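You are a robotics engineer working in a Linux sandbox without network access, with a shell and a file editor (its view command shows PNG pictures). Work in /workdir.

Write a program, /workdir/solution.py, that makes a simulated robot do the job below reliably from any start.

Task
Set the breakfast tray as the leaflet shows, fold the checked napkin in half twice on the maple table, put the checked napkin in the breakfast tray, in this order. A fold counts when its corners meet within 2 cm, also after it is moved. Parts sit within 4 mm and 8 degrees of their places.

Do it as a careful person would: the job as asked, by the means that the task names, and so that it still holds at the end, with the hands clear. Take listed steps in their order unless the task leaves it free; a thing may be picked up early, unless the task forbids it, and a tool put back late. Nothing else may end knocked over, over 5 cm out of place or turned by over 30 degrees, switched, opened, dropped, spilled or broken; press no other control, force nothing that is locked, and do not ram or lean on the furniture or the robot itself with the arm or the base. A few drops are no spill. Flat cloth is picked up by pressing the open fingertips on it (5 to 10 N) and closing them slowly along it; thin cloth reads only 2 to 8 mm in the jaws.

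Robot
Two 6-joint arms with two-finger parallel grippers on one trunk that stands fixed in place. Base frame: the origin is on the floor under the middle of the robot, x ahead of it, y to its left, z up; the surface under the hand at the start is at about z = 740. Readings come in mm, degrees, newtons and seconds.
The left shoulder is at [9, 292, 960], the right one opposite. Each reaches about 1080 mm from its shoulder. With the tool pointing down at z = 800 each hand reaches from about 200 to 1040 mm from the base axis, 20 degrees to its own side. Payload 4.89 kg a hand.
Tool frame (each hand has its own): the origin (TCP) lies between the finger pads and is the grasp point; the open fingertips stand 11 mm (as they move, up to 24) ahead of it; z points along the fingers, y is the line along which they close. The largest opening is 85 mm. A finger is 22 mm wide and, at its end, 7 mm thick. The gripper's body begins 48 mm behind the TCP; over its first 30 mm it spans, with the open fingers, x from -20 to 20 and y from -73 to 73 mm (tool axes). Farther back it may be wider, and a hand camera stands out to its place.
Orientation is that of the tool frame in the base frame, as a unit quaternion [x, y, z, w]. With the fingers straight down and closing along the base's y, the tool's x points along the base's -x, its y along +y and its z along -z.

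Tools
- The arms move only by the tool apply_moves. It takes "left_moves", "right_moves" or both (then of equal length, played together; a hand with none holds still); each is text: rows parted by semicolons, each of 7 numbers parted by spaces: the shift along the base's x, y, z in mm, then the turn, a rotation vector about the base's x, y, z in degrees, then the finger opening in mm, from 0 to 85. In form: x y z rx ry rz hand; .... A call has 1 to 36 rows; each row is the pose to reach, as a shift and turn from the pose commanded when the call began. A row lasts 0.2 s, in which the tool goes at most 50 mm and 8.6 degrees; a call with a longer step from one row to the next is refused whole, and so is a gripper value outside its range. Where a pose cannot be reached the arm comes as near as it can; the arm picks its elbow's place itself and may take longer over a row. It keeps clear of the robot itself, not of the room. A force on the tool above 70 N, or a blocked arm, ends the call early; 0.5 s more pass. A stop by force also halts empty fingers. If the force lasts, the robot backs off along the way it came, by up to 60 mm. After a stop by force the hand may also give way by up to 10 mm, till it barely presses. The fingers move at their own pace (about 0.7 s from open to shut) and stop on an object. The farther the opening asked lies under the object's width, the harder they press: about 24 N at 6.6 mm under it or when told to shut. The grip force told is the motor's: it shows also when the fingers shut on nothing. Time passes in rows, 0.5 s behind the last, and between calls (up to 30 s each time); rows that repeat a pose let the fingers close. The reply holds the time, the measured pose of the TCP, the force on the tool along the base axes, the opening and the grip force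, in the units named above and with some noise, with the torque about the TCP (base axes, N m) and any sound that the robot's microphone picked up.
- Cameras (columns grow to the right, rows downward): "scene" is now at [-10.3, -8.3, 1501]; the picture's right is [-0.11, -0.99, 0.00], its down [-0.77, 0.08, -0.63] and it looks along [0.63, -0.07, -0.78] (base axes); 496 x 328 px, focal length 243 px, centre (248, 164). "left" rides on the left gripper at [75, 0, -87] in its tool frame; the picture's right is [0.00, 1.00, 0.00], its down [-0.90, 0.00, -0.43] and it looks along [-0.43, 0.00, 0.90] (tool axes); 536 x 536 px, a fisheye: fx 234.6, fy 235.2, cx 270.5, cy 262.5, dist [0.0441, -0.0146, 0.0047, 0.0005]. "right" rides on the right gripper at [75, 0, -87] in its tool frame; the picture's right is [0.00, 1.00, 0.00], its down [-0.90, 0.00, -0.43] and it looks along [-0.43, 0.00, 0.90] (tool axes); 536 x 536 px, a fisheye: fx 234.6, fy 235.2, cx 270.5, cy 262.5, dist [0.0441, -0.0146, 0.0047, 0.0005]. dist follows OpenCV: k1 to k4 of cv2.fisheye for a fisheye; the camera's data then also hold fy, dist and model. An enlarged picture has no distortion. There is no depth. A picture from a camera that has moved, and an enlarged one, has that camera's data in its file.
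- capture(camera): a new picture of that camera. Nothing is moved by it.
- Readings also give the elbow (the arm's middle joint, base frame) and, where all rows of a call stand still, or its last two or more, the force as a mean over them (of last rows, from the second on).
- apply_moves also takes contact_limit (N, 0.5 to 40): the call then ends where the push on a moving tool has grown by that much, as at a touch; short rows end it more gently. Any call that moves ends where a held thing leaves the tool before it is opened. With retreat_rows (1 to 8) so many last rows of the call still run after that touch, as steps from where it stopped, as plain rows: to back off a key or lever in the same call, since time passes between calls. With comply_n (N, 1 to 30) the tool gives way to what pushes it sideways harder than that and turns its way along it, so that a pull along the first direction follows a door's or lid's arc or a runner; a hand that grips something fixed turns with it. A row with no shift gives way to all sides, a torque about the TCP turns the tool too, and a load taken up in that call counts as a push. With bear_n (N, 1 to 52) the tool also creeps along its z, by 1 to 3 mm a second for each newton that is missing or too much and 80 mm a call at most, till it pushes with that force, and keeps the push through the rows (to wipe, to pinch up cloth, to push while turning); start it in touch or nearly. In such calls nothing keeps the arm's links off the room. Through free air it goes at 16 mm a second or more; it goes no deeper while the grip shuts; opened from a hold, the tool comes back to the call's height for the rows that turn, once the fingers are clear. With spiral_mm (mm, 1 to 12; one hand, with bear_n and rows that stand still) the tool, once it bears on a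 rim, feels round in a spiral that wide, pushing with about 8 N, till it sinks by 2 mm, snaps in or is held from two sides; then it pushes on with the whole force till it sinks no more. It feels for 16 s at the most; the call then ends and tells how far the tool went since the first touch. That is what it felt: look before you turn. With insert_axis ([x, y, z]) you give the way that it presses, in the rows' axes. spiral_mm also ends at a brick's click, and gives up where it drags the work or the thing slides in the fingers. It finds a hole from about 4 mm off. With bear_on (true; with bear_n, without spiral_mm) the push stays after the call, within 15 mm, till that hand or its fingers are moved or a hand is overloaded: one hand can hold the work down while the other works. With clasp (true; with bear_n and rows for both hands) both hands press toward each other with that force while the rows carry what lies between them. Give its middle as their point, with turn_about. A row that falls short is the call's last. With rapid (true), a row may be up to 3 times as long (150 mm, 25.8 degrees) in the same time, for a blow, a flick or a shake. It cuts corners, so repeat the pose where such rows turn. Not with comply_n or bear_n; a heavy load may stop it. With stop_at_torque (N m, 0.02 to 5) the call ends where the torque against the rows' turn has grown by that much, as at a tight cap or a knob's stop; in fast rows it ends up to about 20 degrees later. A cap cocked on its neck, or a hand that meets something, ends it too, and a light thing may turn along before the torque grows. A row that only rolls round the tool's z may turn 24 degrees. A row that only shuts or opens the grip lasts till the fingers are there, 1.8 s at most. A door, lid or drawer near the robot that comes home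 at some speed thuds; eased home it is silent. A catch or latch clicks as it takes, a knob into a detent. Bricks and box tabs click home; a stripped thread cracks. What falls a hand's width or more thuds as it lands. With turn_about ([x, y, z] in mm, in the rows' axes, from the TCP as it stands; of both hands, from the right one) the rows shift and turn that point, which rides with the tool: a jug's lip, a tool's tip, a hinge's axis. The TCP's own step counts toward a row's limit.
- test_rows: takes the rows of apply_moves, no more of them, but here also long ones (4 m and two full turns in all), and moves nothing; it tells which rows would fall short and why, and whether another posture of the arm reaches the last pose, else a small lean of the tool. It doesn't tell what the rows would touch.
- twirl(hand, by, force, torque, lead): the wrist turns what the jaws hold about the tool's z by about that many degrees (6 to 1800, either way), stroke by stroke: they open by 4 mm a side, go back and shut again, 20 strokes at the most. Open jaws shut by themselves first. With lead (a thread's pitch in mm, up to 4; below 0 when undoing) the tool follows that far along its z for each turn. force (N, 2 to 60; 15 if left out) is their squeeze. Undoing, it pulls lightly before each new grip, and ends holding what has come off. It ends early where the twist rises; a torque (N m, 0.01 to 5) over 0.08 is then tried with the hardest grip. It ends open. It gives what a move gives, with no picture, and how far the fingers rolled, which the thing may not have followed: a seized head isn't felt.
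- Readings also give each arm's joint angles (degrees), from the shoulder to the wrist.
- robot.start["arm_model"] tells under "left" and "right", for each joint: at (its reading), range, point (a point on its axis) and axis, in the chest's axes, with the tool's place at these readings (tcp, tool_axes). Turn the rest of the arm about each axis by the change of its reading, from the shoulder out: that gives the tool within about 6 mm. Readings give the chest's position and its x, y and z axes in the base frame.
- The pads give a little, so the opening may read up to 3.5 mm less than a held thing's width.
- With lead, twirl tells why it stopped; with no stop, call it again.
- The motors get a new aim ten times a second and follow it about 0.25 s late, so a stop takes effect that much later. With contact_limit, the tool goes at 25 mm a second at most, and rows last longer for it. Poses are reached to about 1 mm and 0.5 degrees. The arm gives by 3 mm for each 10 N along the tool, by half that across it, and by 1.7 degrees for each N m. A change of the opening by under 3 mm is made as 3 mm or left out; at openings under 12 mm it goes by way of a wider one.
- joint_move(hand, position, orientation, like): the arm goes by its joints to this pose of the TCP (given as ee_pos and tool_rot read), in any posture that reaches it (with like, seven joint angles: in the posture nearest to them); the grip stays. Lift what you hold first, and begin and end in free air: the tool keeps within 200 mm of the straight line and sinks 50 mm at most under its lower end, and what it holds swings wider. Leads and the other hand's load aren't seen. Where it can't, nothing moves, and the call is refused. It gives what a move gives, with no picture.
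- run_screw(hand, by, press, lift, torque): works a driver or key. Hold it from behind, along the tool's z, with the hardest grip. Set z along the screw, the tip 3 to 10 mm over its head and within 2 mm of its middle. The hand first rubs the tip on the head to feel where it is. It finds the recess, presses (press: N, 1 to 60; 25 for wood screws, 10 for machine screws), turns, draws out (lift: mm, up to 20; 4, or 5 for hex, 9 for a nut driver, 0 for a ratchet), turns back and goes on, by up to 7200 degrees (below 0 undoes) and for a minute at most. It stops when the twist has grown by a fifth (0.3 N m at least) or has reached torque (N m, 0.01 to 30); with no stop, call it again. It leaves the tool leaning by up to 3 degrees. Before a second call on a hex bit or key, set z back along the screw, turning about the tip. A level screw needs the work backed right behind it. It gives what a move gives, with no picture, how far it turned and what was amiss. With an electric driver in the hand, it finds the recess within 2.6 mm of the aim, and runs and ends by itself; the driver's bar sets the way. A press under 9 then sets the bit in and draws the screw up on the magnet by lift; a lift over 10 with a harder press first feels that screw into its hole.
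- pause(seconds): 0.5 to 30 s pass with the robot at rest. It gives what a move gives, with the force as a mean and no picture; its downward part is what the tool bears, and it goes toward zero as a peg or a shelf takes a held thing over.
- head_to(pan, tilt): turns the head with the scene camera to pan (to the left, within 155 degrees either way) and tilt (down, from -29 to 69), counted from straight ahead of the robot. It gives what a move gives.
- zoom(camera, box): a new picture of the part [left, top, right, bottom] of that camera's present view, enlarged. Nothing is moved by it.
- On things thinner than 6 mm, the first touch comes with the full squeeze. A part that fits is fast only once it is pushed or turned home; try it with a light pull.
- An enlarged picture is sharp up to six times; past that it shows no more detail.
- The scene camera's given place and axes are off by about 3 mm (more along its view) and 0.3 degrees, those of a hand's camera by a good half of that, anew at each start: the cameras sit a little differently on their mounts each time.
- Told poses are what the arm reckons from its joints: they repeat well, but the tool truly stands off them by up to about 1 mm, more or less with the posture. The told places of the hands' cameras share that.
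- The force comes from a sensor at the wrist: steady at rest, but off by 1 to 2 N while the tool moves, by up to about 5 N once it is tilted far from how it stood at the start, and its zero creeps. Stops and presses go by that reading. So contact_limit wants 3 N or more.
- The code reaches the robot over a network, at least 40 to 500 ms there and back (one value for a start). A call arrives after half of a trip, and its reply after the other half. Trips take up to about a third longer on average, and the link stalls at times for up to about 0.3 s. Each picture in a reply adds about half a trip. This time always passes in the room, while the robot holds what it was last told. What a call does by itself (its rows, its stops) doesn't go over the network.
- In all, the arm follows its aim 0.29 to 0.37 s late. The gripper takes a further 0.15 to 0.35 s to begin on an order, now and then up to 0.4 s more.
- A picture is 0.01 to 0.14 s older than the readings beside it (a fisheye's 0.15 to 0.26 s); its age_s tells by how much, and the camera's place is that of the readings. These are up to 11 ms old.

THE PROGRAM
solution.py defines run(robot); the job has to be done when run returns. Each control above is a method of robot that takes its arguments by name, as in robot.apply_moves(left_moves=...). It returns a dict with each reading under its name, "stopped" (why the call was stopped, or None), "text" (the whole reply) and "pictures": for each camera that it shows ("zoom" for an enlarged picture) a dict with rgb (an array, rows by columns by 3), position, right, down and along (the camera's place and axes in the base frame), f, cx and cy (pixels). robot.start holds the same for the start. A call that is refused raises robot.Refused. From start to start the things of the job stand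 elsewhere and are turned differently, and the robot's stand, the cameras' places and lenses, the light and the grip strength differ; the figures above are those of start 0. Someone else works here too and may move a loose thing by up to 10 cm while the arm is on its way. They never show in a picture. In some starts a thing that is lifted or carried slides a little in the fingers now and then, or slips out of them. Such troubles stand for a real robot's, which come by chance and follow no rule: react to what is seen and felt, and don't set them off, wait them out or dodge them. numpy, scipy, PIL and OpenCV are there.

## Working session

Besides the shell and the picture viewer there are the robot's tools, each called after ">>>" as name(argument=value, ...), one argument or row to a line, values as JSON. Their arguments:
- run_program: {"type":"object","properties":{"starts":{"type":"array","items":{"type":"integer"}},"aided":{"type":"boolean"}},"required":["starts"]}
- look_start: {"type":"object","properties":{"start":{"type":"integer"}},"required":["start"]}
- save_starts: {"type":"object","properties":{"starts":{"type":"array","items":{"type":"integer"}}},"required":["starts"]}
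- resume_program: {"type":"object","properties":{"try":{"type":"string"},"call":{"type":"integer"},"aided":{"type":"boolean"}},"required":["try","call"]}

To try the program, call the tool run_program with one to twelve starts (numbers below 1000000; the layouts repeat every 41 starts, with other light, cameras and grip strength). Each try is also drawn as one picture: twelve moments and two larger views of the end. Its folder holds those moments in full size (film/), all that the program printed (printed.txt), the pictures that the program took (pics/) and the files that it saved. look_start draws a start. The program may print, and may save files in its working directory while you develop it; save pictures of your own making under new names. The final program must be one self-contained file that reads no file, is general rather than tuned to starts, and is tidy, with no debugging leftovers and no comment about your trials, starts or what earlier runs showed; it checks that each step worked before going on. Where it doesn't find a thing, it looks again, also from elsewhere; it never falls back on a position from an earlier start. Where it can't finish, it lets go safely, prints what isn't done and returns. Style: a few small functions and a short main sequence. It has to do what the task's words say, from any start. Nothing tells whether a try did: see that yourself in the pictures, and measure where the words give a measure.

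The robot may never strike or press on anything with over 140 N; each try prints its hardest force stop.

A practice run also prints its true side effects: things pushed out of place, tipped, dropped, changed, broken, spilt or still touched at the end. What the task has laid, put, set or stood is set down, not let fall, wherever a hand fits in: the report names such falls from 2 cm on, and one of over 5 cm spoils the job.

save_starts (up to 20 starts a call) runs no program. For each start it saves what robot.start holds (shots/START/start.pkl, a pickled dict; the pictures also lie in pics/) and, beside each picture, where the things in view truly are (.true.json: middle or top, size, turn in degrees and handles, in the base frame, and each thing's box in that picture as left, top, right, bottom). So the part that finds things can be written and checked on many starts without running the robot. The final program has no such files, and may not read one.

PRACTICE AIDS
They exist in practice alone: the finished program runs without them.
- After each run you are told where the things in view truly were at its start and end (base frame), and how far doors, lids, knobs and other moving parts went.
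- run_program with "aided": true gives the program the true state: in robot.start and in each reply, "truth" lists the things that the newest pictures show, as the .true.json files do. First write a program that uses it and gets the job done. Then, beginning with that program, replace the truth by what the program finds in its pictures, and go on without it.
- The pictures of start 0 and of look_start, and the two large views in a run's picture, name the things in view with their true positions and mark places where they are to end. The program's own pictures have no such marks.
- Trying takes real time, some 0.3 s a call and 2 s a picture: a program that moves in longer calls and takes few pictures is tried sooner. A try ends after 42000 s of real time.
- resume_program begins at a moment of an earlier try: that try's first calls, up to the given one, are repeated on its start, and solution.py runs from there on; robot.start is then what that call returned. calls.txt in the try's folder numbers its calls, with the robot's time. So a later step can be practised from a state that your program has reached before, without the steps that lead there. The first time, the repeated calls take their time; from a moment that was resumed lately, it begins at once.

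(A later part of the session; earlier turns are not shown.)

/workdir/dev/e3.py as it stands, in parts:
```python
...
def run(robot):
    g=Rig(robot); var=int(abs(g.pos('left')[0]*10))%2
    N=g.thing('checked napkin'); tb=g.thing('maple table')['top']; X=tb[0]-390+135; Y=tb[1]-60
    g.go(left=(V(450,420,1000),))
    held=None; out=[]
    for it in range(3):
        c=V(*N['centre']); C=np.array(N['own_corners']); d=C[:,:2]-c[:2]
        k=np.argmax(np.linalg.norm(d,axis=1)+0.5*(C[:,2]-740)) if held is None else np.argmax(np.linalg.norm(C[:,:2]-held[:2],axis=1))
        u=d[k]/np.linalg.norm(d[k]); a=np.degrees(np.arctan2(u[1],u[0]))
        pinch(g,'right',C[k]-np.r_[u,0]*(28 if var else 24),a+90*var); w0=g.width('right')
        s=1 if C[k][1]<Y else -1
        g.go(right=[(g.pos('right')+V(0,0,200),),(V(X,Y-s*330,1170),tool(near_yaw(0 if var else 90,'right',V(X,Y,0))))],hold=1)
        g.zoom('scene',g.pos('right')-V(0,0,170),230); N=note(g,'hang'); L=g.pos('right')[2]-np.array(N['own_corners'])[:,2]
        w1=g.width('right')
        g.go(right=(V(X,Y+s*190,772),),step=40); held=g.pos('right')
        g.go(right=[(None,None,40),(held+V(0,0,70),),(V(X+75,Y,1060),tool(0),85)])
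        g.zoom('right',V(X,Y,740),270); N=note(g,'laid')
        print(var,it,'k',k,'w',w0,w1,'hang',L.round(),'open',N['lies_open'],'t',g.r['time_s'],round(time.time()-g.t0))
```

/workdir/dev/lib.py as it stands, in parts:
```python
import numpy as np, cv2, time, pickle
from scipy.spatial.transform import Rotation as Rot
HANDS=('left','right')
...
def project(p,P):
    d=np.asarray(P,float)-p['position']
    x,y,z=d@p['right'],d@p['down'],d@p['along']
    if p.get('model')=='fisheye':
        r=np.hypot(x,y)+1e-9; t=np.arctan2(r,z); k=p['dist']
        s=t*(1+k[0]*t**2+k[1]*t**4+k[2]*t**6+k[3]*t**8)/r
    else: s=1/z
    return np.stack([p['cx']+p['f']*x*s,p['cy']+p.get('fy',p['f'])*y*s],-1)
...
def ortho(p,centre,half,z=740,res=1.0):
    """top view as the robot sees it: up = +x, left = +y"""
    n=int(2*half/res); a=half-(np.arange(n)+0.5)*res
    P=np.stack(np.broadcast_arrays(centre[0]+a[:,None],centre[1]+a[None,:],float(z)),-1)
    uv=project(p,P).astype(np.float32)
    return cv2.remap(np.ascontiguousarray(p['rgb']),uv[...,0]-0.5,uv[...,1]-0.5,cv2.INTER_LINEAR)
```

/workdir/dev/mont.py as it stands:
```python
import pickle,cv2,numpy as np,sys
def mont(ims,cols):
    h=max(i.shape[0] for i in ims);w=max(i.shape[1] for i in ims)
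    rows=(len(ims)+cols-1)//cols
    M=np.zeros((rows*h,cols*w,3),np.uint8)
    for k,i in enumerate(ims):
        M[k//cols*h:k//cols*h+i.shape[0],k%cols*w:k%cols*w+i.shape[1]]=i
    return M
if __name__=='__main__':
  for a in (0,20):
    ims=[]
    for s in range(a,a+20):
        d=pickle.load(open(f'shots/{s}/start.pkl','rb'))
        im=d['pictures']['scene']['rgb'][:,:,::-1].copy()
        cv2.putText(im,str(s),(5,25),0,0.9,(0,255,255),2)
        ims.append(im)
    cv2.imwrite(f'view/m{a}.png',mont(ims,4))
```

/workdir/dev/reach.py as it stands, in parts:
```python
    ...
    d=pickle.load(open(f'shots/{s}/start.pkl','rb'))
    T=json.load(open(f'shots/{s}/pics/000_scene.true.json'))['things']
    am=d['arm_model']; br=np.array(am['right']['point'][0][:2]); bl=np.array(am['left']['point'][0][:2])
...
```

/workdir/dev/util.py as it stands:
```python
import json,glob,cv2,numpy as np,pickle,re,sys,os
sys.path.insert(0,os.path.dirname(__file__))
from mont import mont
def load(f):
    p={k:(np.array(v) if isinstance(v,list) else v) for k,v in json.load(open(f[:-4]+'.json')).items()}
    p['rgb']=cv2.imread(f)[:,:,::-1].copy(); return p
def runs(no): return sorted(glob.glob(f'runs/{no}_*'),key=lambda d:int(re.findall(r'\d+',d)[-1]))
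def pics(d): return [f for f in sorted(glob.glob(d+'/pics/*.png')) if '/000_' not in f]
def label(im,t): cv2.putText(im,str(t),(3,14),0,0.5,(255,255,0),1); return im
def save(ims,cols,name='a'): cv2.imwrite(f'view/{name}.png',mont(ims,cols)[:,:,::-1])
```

View /workdir/view/a.png

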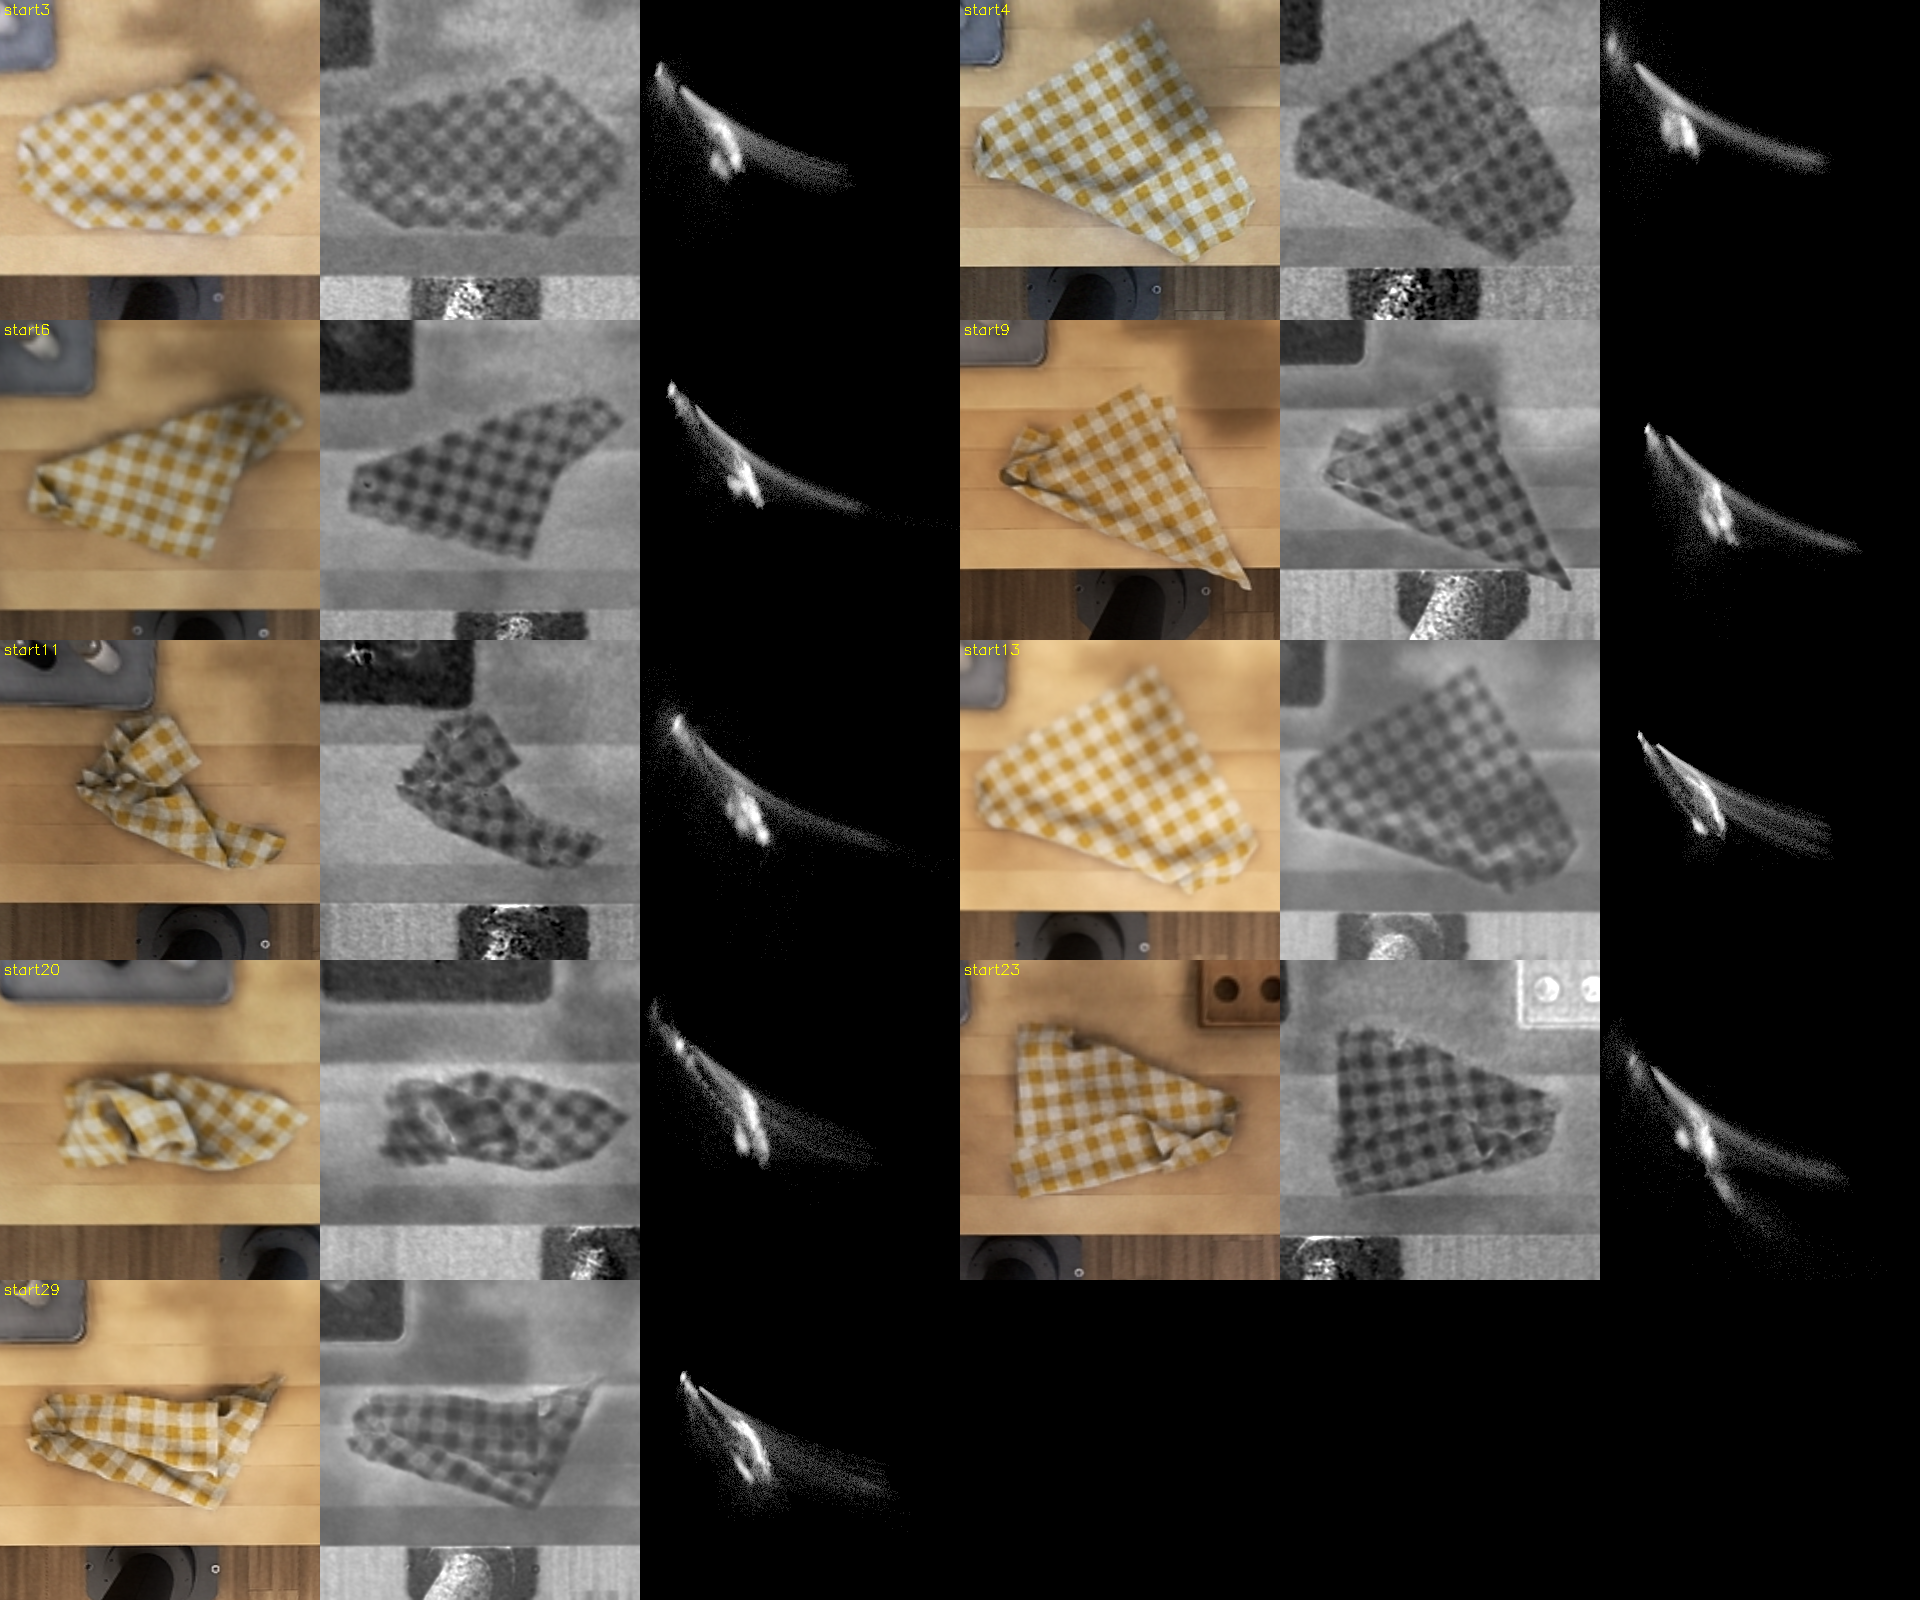

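```bash
cd /workdir; cat > /tmp/v.py <<'E'
import sys; sys.path.insert(0,'dev')
from util import *; from lib import *
ims=[]
def ruler(im,res):
    for k in range(0,int(im.shape[0]*res),20): cv2.line(im,(0,int(k/res)),(8,int(k/res)),(255,0,0),1); cv2.line(im,(int(k/res),0),(int(k/res),8),(255,0,0),1)
    return im
for d,i in (('runs/006_start4',5),('runs/006_start13',5),('runs/006_start23',5)):
    L=[l for l in pickle.load(open(d+'/log.pkl','rb')) if l[0]=='laid']
    p=load(pics(d)[i]); l=L[i//2]; c=np.array(l[2]['centre']); im=ortho(p,c,190,742,0.6)
    for k,q in enumerate(l[2]['own_corners']):
        u=((190-(q[1]-c[1]))/.6,(190-(q[0]-c[0]))/.6); cv2.putText(im,str(k),(int(u[0]),int(u[1])),0,.6,(255,0,0),2);cv2.circle(im,(int(u[0]),int(u[1])),2,(255,0,0),-1)
    ims.append(ruler(im,.6))
for s in (3,9,2):
    d=f'runs/005_start{s}'; p=load(pics(d)[0]); N=[t for t in json.load(open(f'shots/{s}/pics/000_scene.true.json'))['things'] if 'napkin' in t['name']][0]; c=np.array(N['centre'])
    im=ortho(p,c,127,742,0.4); print(p['f'])
    for k,q in enumerate(N['own_corners']):
        u=((127-(q[1]-c[1]))/.4,(127-(q[0]-c[0]))/.4); cv2.putText(im,str(k),(int(u[0]),int(u[1])),0,.6,(255,0,0),2);cv2.circle(im,(int(u[0]),int(u[1])),2,(255,0,0),-1)
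    ims.append(ruler(im,.4))
save(ims,3)
E
python3 /tmp/v.py
```

```text
448.8
448.6
448.0
```

View /workdir/view/a.png

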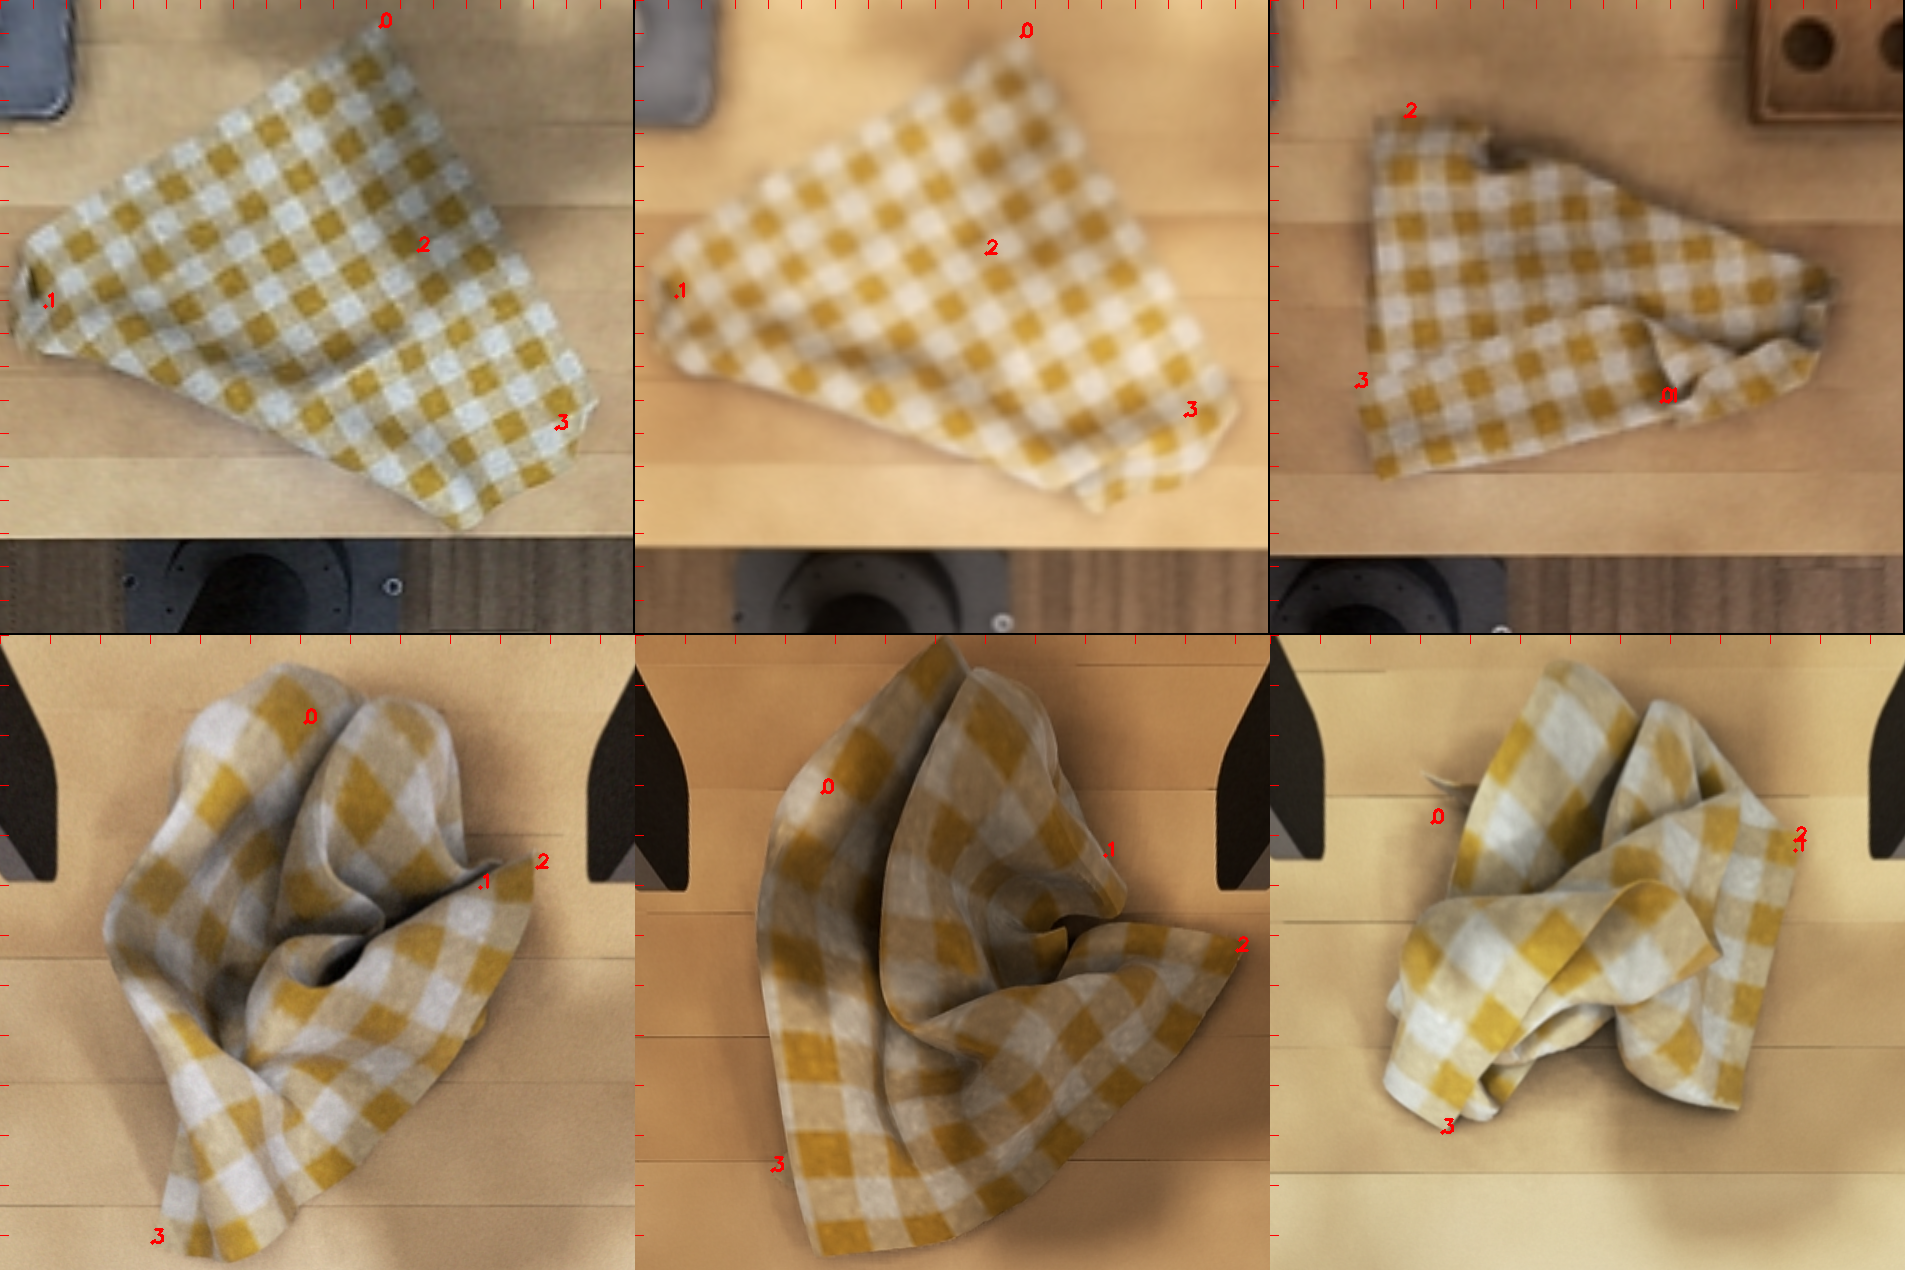

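```bash
cd /workdir
cat > /tmp/v.py <<'E'
import sys; sys.path.insert(0,'dev')
from util import *; from lib import *
d='runs/006_start2'
print(open(d+'/calls.txt').read().replace('\n','; '))
fs=sorted(glob.glob(d+'/film/*.png')); print(fs)
ims=[label(cv2.imread(f)[:,:,::-1].copy(),f[-10:]) for f in fs[:6]]
save(ims,3)
for l in pickle.load(open(d+'/log.pkl','rb')): print(l[0],l[1],l[2]['own_corners'],l[3]['right'])
E
python3 /tmp/v.py
```

```text
1 2.8 s apply_moves; 2 5.8 s apply_moves; 3 7.2 s apply_moves; 4 12.0 s apply_moves; 5 16.3 s apply_moves; 6 16.4 s zoom; 7 20.7 s apply_moves; 8 24.3 s apply_moves; 9 24.5 s zoom; 10 27.6 s apply_moves; 11 28.8 s apply_moves; 12 38.6 s apply_moves; 13 42.9 s apply_moves; 14 43.0 s zoom; 15 47.5 s apply_moves; 16 51.1 s apply_moves; 17 51.2 s zoom; 18 54.4 s apply_moves; 19 55.6 s apply_moves; 20 60.9 s apply_moves; 21 65.1 s apply_moves; 22 65.3 s zoom; 23 69.7 s apply_moves; 24 73.4 s apply_moves; 25 73.5 s zoom; 
['runs/006_start2/film/00_0s.png', 'runs/006_start2/film/01_6s.png', 'runs/006_start2/film/02_12s.png', 'runs/006_start2/film/03_21s.png', 'runs/006_start2/film/04_28s.png', 'runs/006_start2/film/05_39s.png', 'runs/006_start2/film/06_39s.png', 'runs/006_start2/film/07_47s.png', 'runs/006_start2/film/08_54s.png', 'runs/006_start2/film/09_61s.png', 'runs/006_start2/film/10_70s.png', 'runs/006_start2/film/11_74s.png']
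hang 16.3 [[836.0, -129.0, 764.0], [808.0, -277.0, 741.0], [808.0, -288.0, 741.0], [703.0, -124.0, 748.0]] (array([ 466.1, -430.9, 1166.7]), 0.0)
laid 24.3 [[836.0, -129.0, 764.0], [808.0, -277.0, 741.0], [808.0, -288.0, 741.0], [703.0, -124.0, 748.0]] (array([ 541.5, -100.8, 1056.7]), 85.2)
hang 42.9 [[841.0, -145.0, 766.0], [818.0, -293.0, 741.0], [812.0, -305.0, 743.0], [710.0, -139.0, 750.0]] (array([ 466.4, -430.5, 1166.3]), 0.0)
laid 51.1 [[841.0, -145.0, 766.0], [818.0, -293.0, 741.0], [812.0, -305.0, 743.0], [710.0, -139.0, 750.0]] (array([ 541.4, -100.9, 1056.6]), 85.2)
hang 65.1 [[848.0, -162.0, 767.0], [826.0, -312.0, 741.0], [818.0, -326.0, 743.0], [716.0, -157.0, 750.0]] (array([ 466.8, -430.2, 1166.2]), 0.0)
laid 73.4 [[848.0, -162.0, 767.0], [826.0, -312.0, 741.0], [818.0, -326.0, 743.0], [716.0, -157.0, 750.0]] (array([ 541. , -100.6, 1056.5]), 85.2)
```

View /workdir/view/a.png

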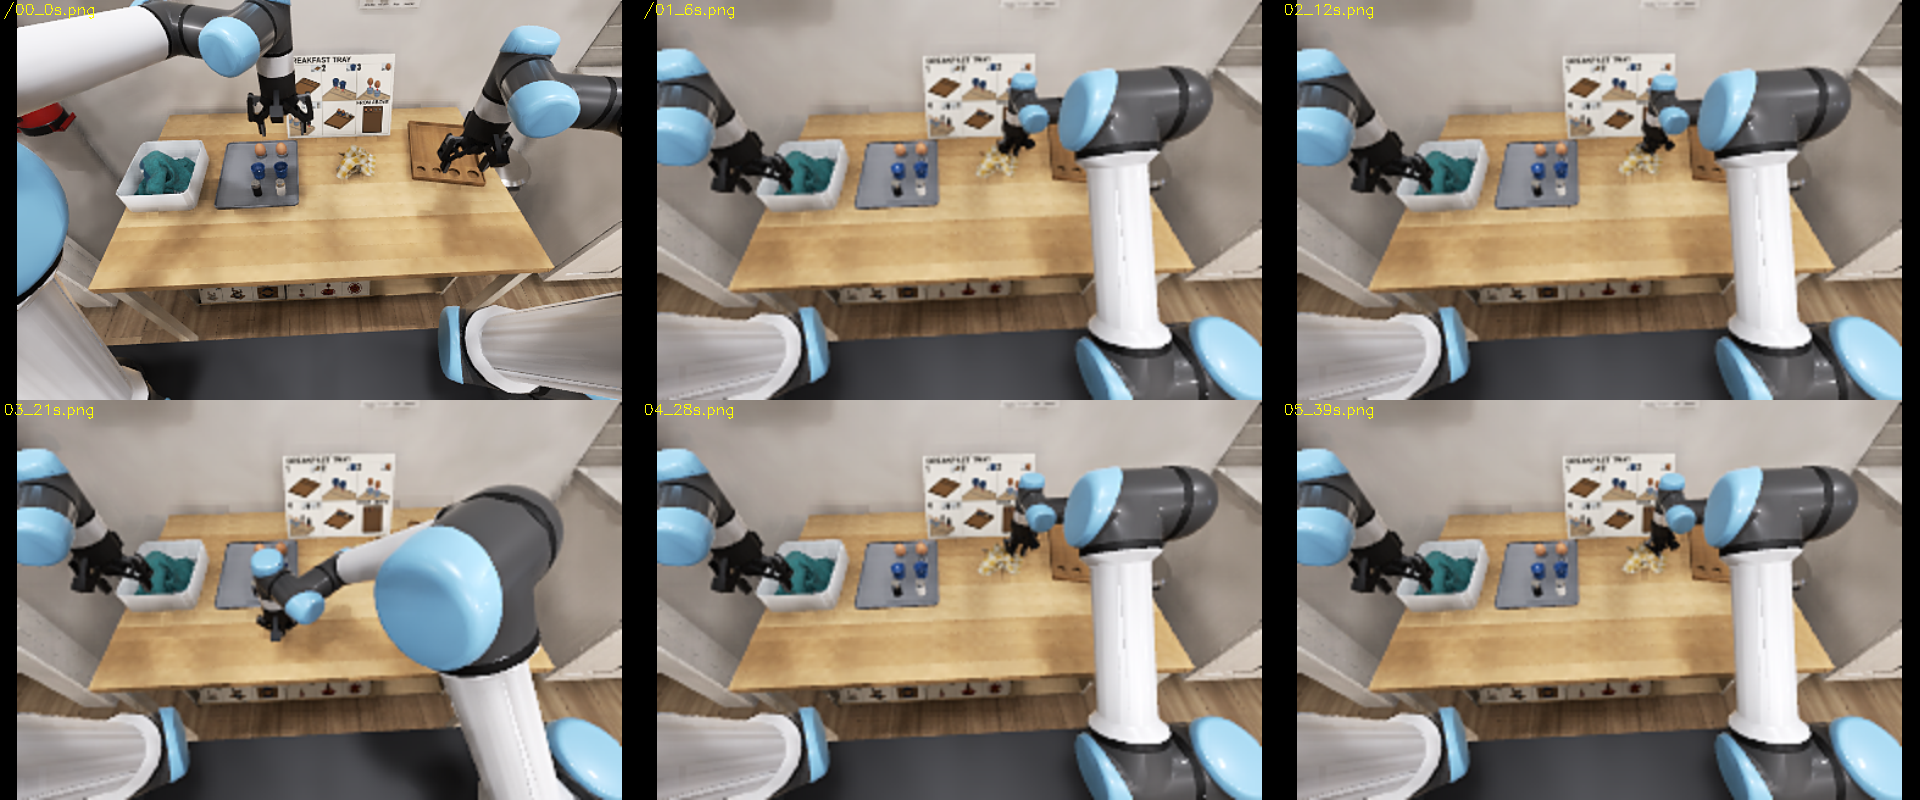

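```bash
cd /workdir; cat > dev/cloth.py <<'E'
CHECK=33.5
SIDE=260.0
class Top:
    """a top view of a level plane; rows run along x, columns along y"""
    def __init__(s,pictures,centre,half,z=742,res=1.0):
        n=int(2*half/res); s.res=res; s.origin=np.asarray(centre[:2],float)-half+res/2; s.z=z
        a=np.arange(n)*res
        P=np.stack(np.broadcast_arrays(s.origin[0]+a[:,None],s.origin[1]+a[None,:],float(z)),-1)
        total=np.zeros((n,n,3),np.float32); weight=np.zeros((n,n),np.float32)
        for p in pictures:
            uv=(project(p,P)-0.5).astype(np.float32); H,W=p['rgb'].shape[:2]
            w=np.clip(np.minimum(np.minimum(uv[...,0],W-1-uv[...,0]),np.minimum(uv[...,1],H-1-uv[...,1])),0,40)
            total+=w[...,None]*cv2.remap(np.ascontiguousarray(p['rgb']),uv[...,0],uv[...,1],cv2.INTER_LINEAR); weight+=w
        s.seen=weight>0; s.rgb=total/np.maximum(weight,1e-6)[...,None]
    def world(s,rc): return s.origin+np.asarray(rc,float)*s.res
    def at(s,img,xy):
        rc=(np.asarray(xy)-s.origin)/s.res
        return ndi.map_coordinates(np.asarray(img,np.float32),[rc[...,0],rc[...,1]],order=1)
def disc(r): return cv2.getStructuringElement(cv2.MORPH_ELLIPSE,(2*int(r)+1,)*2)
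def morph(m,op,r): return cv2.morphologyEx(m.astype(np.uint8),op,disc(r))>0
def blur(a,s): return cv2.GaussianBlur(a.astype(np.float32),(0,0),s)
def away(m): return cv2.distanceTransform((~m).astype(np.uint8),cv2.DIST_L2,5)
def largest(m,by=None):
    lab,n=ndi.label(m)
    if not n: return m
    return lab==1+np.argmax(ndi.sum(m if by is None else by,lab,range(1,n+1)))
def chroma(rgb,sigma=1.0):
    c=blur(rgb,sigma)+4; t=c.sum(-1)
    return (c[...,0]-c[...,1])/t,(c[...,1]-c[...,2])/t,t/3
def wood_colour(u,v,L,seen):
    ok=seen&(L>0.7*np.median(L[seen]))
    H,ue,ve=np.histogram2d(u[ok],v[ok],60,[[0.01,.16],[0.03,.18]])
    i,j=np.unravel_index(np.argmax(blur(H,2)),H.shape)
    return ue[i],ve[j]
def cloth_mask(top):
    u,v,L=chroma(top.rgb); u0,v0=wood_colour(u,v,L,top.seen); du,dv=u-u0,v-v0
    lit=top.seen&(L>0.25*np.median(L[top.seen]))
    yellow=morph(lit&(dv>0.055)&(du<0.5*dv),cv2.MORPH_OPEN,1)
    if yellow.sum()<200: return None
    yellow&=largest(away(yellow)<22,yellow); gap=away(yellow)
    bright=blur(L*yellow,14)/(blur(yellow,14)+1e-9)
    white=morph(lit&(dv<-0.5*v0)&(gap<28)&(L>0.95*bright),cv2.MORPH_OPEN,1)
    if white.sum()<200: return None
    a=np.array([np.median(du[white]),np.median(dv[white])]); b=np.array([np.median(du[yellow]),np.median(dv[yellow])])
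    slope=(b[0]-a[0])/(b[1]-a[1]); off=du-a[0]-slope*(dv-a[1]); unit=max(-a[0]+slope*a[1],0.012)
    feat=np.dstack([80+off/unit*60,110+dv*500*0.6,25*np.log(L)]).clip(0,255).astype(np.uint8)
    core=morph(yellow|white,cv2.MORPH_CLOSE,11); dist=away(core)
    lab=np.where(dist>26,cv2.GC_BGD,cv2.GC_PR_BGD).astype(np.uint8)
    lab[core]=cv2.GC_PR_FGD; lab[morph(ndi.binary_fill_holes(core),cv2.MORPH_ERODE,6)|morph(yellow,cv2.MORPH_ERODE,1)]=cv2.GC_FGD
    box=ndi.find_objects((dist<45).astype(int))[0]; sub=np.ascontiguousarray(lab[box]); cv2.setRNGSeed(0)
    cv2.grabCut(np.ascontiguousarray(feat[box]),sub,None,np.zeros((1,65)),np.zeros((1,65)),2,cv2.GC_INIT_WITH_MASK)
    lab[box]=sub
    top.mask=ndi.binary_fill_holes(largest(morph(lab&1,cv2.MORPH_OPEN,1)))
    top.yellow=np.clip((dv-a[1])/(np.percentile(dv[yellow],70)-a[1]),-0.2,1.2); top.dbg=(feat,core)
    return top.mask
E
sed -i 's/^from scipy.spatial.transform import Rotation as Rot/from scipy import ndimage as ndi\nfrom scipy.spatial.transform import Rotation as Rot/' dev/lib.py
cat > dev/t_mask.py <<'E'
import sys; sys.path.insert(0,'dev')
from util import *
exec(open('dev/lib.py').read()); exec(open('dev/cloth.py').read())
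cases=[]
for d in runs('006'):
    if d.endswith('start2'): continue
    L=[l for l in pickle.load(open(d+'/log.pkl','rb')) if l[0]=='laid']
    for f,l in zip(pics(d)[1::2],L): cases.append((d[9:],[load(f)],l[2]))
for d in runs('005'):
    s=d.split('start')[1]; N=[t for t in json.load(open(f'shots/{s}/pics/000_scene.true.json'))['things'] if 'napkin' in t['name']][0]
    cases.append((d[9:],[load(pics(d)[0])],N))
ims=[]
for name,P,N in cases:
    t0=time.time(); top=Top(P,N['centre'],210); m=cloth_mask(top); im=top.rgb.astype(np.uint8).copy()
    if m is not None:
        cv2.drawContours(im,cv2.findContours(m.astype(np.uint8),0,1)[0],-1,(0,0,255),1)
    for q in N['own_corners']:
        rc=(np.array(q[:2])-top.origin); cv2.circle(im,(int(rc[1]),int(rc[0])),2,(255,0,0),-1)
    ims.append(label(cv2.resize(im[::-1,::-1],(320,320),interpolation=cv2.INTER_AREA),name))
print(time.time()-t0)
save(ims,6)
E
python3 dev/t_mask.py
```

```text
0.1203310489654541
```

View /workdir/view/a.png

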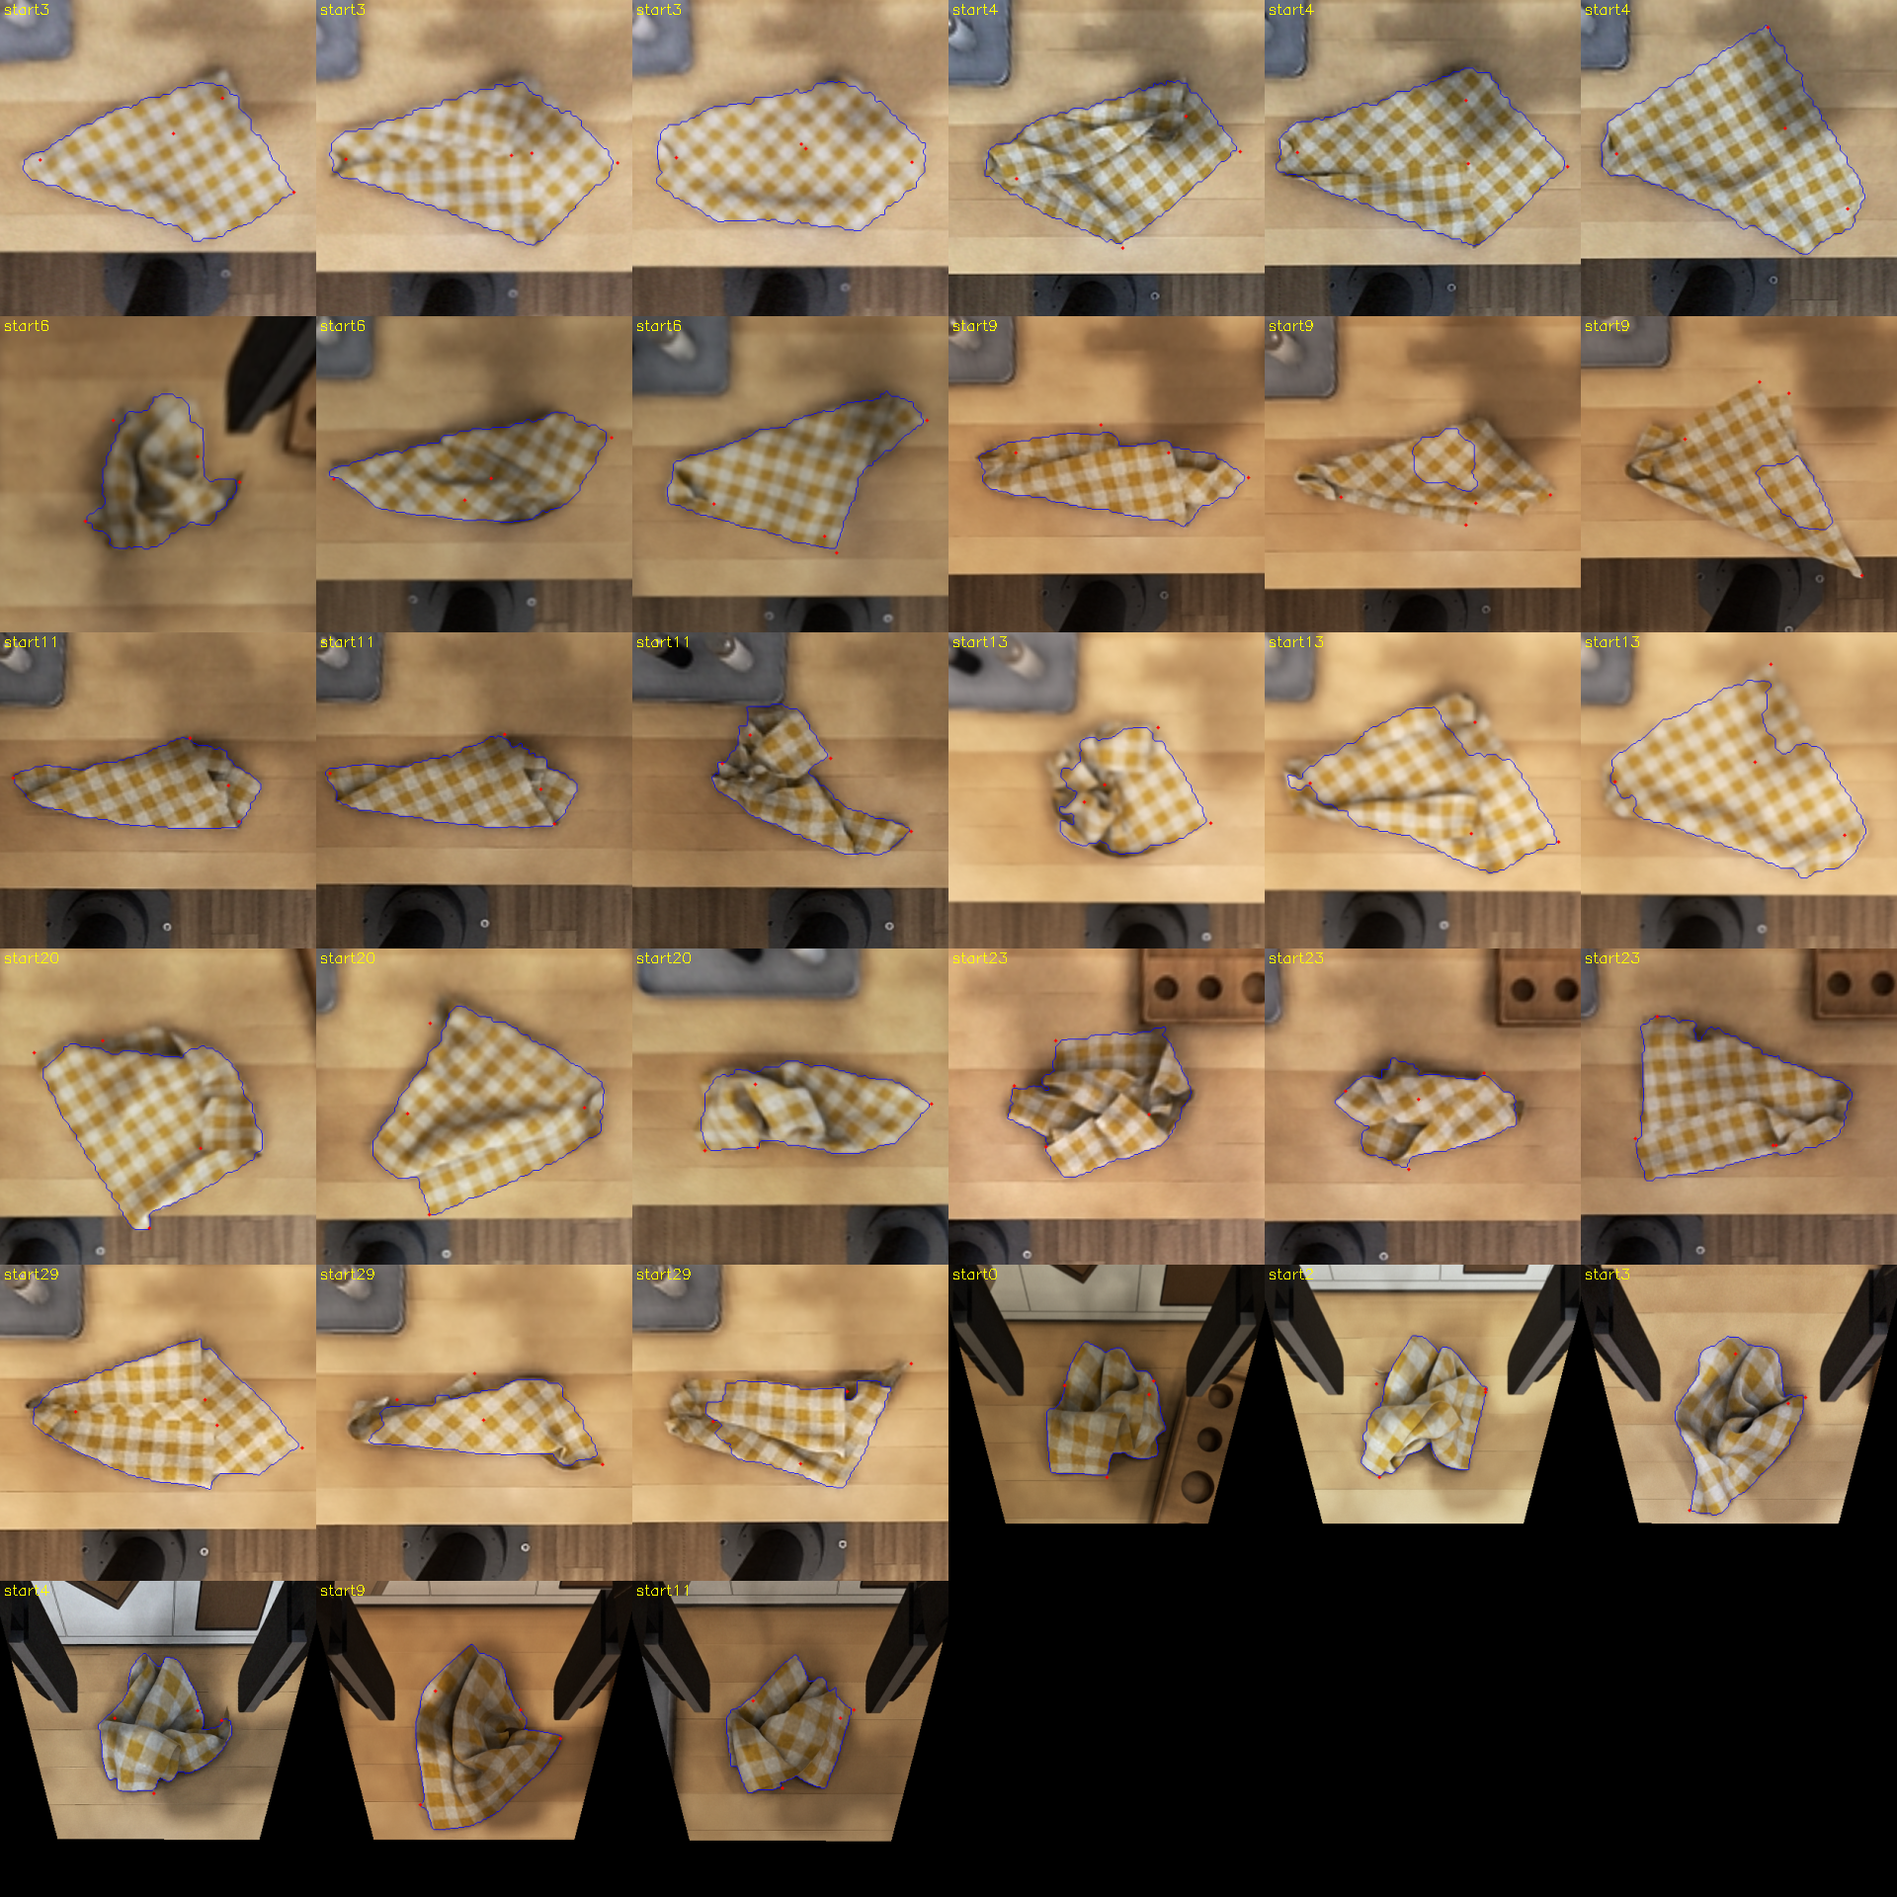

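```bash
cd /workdir; python3 - <<'E'
s=open('dev/cloth.py').read()
s=s.replace("(dv<-0.5*v0)","(dv<-0.03)").replace("(dv>0.055)","(dv>0.048)")
s+='''
def outline(top,step=3.0):
    c=max(cv2.findContours(top.mask.astype(np.uint8),cv2.RETR_EXTERNAL,cv2.CHAIN_APPROX_NONE)[0],key=len)[:,0,::-1]
    p=top.world(ndi.gaussian_filter1d(c.astype(float),2,axis=0,mode='wrap'))
    if np.sum(p[:,0]*np.roll(p[:,1],-1)-p[:,1]*np.roll(p[:,0],-1))<0: p=p[::-1]
    p=np.vstack([p,p[:1]]); s=np.r_[0,np.cumsum(np.linalg.norm(np.diff(p,axis=0),axis=1))]; t=np.arange(0,s[-1],step)
    return np.c_[np.interp(t,s,p[:,0]),np.interp(t,s,p[:,1])]
def unit(v): return np.asarray(v,float)/np.linalg.norm(v)
def perp(v): return np.array([-v[1],v[0]])
def heading(a): return np.array([np.cos(np.radians(a)),np.sin(np.radians(a))])
def bearing(v): return float(np.degrees(np.arctan2(v[1],v[0])))
def wrap(a,period): return (a+period/2)%period-period/2
def straight_runs(p,tol=4.0,least=45):
    n=len(p); q=np.vstack([p,p]); runs=[]; j=0
    for i in range(n):
        j=max(j,i+2); grew=False
        while j+1<i+n and np.abs((q[i:j+2]-q[i])@perp(unit(q[j+1]-q[i]))).max()<tol: j+=1; grew=True
        if grew and np.linalg.norm(q[j]-q[i])>=least: runs.append(q[i:j+1])
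    return runs
def weave(top,origin,along,s,d):
    """phase and strength of the stripes that run along and across a strip"""
    y=top.at(top.yellow,origin+s[:,None,None]*along+d[None,:,None]*perp(along)); y=y-y.mean()
    return np.mean(y*np.exp(2j*np.pi*d/CHECK)[None,:])/0.16,np.mean(y*np.exp(2j*np.pi*s/CHECK)[:,None])/0.16
def hem_offset(z): return wrap(np.angle(z)*CHECK/(2*np.pi)-4.4,CHECK/2)
DEPTH=np.linspace(2,2+CHECK,16,endpoint=False)
def hems(top):
    found=[]
    for run in straight_runs(outline(top)):
        body=run[2:-2]; c=body.mean(0); t=np.linalg.svd(body-c,full_matrices=False)[2][0]; t*=np.sign(t@(run[-1]-run[0]))
        s=np.arange((run[0]-c)@t,(run[-1]-c)@t,2.0)
        z,turn=max(((weave(top,c,heading(bearing(t)+a),s,DEPTH)[0],a) for a in range(-10,11)),key=lambda r:abs(r[0]))
        if abs(z)<0.55 or abs(hem_offset(z))>4 or abs(np.radians(turn))*(s[-1]-s[0])>9: continue
        t=heading(bearing(t)+turn); c=c+perp(t)*hem_offset(z)
        s=np.arange(s[0]-25,s[-1]+25); inside=top.at(top.mask,c+s[:,None]*t+7*perp(t))>0.5
        clear=top.at(top.mask,c+s[:,None]*t-9*perp(t))<0.5
        good=s[largest(inside&clear)]
        if len(good)>40: found.append(dict(a=c+good[0]*t,b=c+good[-1]*t,t=t,length=good[-1]-good[0],z=z))
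    found.sort(key=lambda h:-h['length']*min(abs(h['z']),0.9)); kept=[]
    for h in found:
        m=(h['a']+h['b'])/2
        if not any(k['t']@h['t']>0.9 and 0<(m-k['a'])@k['t']<k['length'] for k in kept): kept.append(h)
    for h in kept: h['ca'],h['cb']=true_corner(top,h['a'],h['t'],1),true_corner(top,h['b'],h['t'],-1)
    return kept
def true_corner(top,end,t,way):
    """the corner itself, if the hem ends in a square corner of the weave; way: +1 where the hem starts"""
    e=perp(t) if way>0 else t
    def strength(a):
        x=heading(bearing(t if way>0 else perp(t))+a); return weave(top,end,x,DEPTH,DEPTH),x
    (zd,zs),x=max((strength(a) for a in range(-12,13,2)),key=lambda r:abs(r[0][0])+abs(r[0][1]))
    if min(abs(zd),abs(zs))<0.55 or max(abs(hem_offset(zd)),abs(hem_offset(zs)))>5.5: return None
    y=perp(x); c=end+x*hem_offset(zs)+y*hem_offset(zd); k=np.arange(10,45,3.)[:,None]
    inside=top.at(top.mask,np.vstack([c+k*x+6*y,c+k*y+6*x])); outside=top.at(top.mask,np.vstack([c+k*x-6*y,c+k*y-6*x]))
    return c if inside.mean()>0.9 and outside.mean()<0.1 else None
def draw(top,H=(),N=None,pts=(),name=''):
    im=top.rgb.astype(np.uint8).copy(); px=lambda q:tuple(int(round(v)) for v in ((np.asarray(q[:2])-top.origin)/top.res)[::-1])
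    if getattr(top,'mask',None) is not None: cv2.drawContours(im,cv2.findContours(top.mask.astype(np.uint8),0,1)[0],-1,(0,0,255),1)
    for h in H:
        cv2.line(im,px(h['a']),px(h['b']),(0,200,0),2)
        for c in (h['ca'],h['cb']):
            if c is not None: cv2.circle(im,px(c),7,(255,0,255),2)
    for q in (N['own_corners'] if N else []): cv2.circle(im,px(q),3,(255,0,0),-1)
    for q in pts: cv2.drawMarker(im,px(q),(0,0,0),0,14,2)
    im=im[::-1,::-1].copy(); cv2.putText(im,name,(3,18),0,0.6,(0,0,255),2); return im
'''
open('dev/cloth.py','w').write(s)
s=open('dev/t_mask.py').read()
s=s[:s.index('for name,P,N')]+'''for name,P,N in cases:
    t0=time.time(); top=Top(P,N['centre'],210); m=cloth_mask(top); H=hems(top)
    ims.append(cv2.resize(draw(top,H,N,name=name),(320,320),interpolation=cv2.INTER_AREA))
print(time.time()-t0)
save(ims,6)
'''
open('dev/t_mask.py','w').write(s)
E
python3 dev/t_mask.py
```

```text
0.22252726554870605
```

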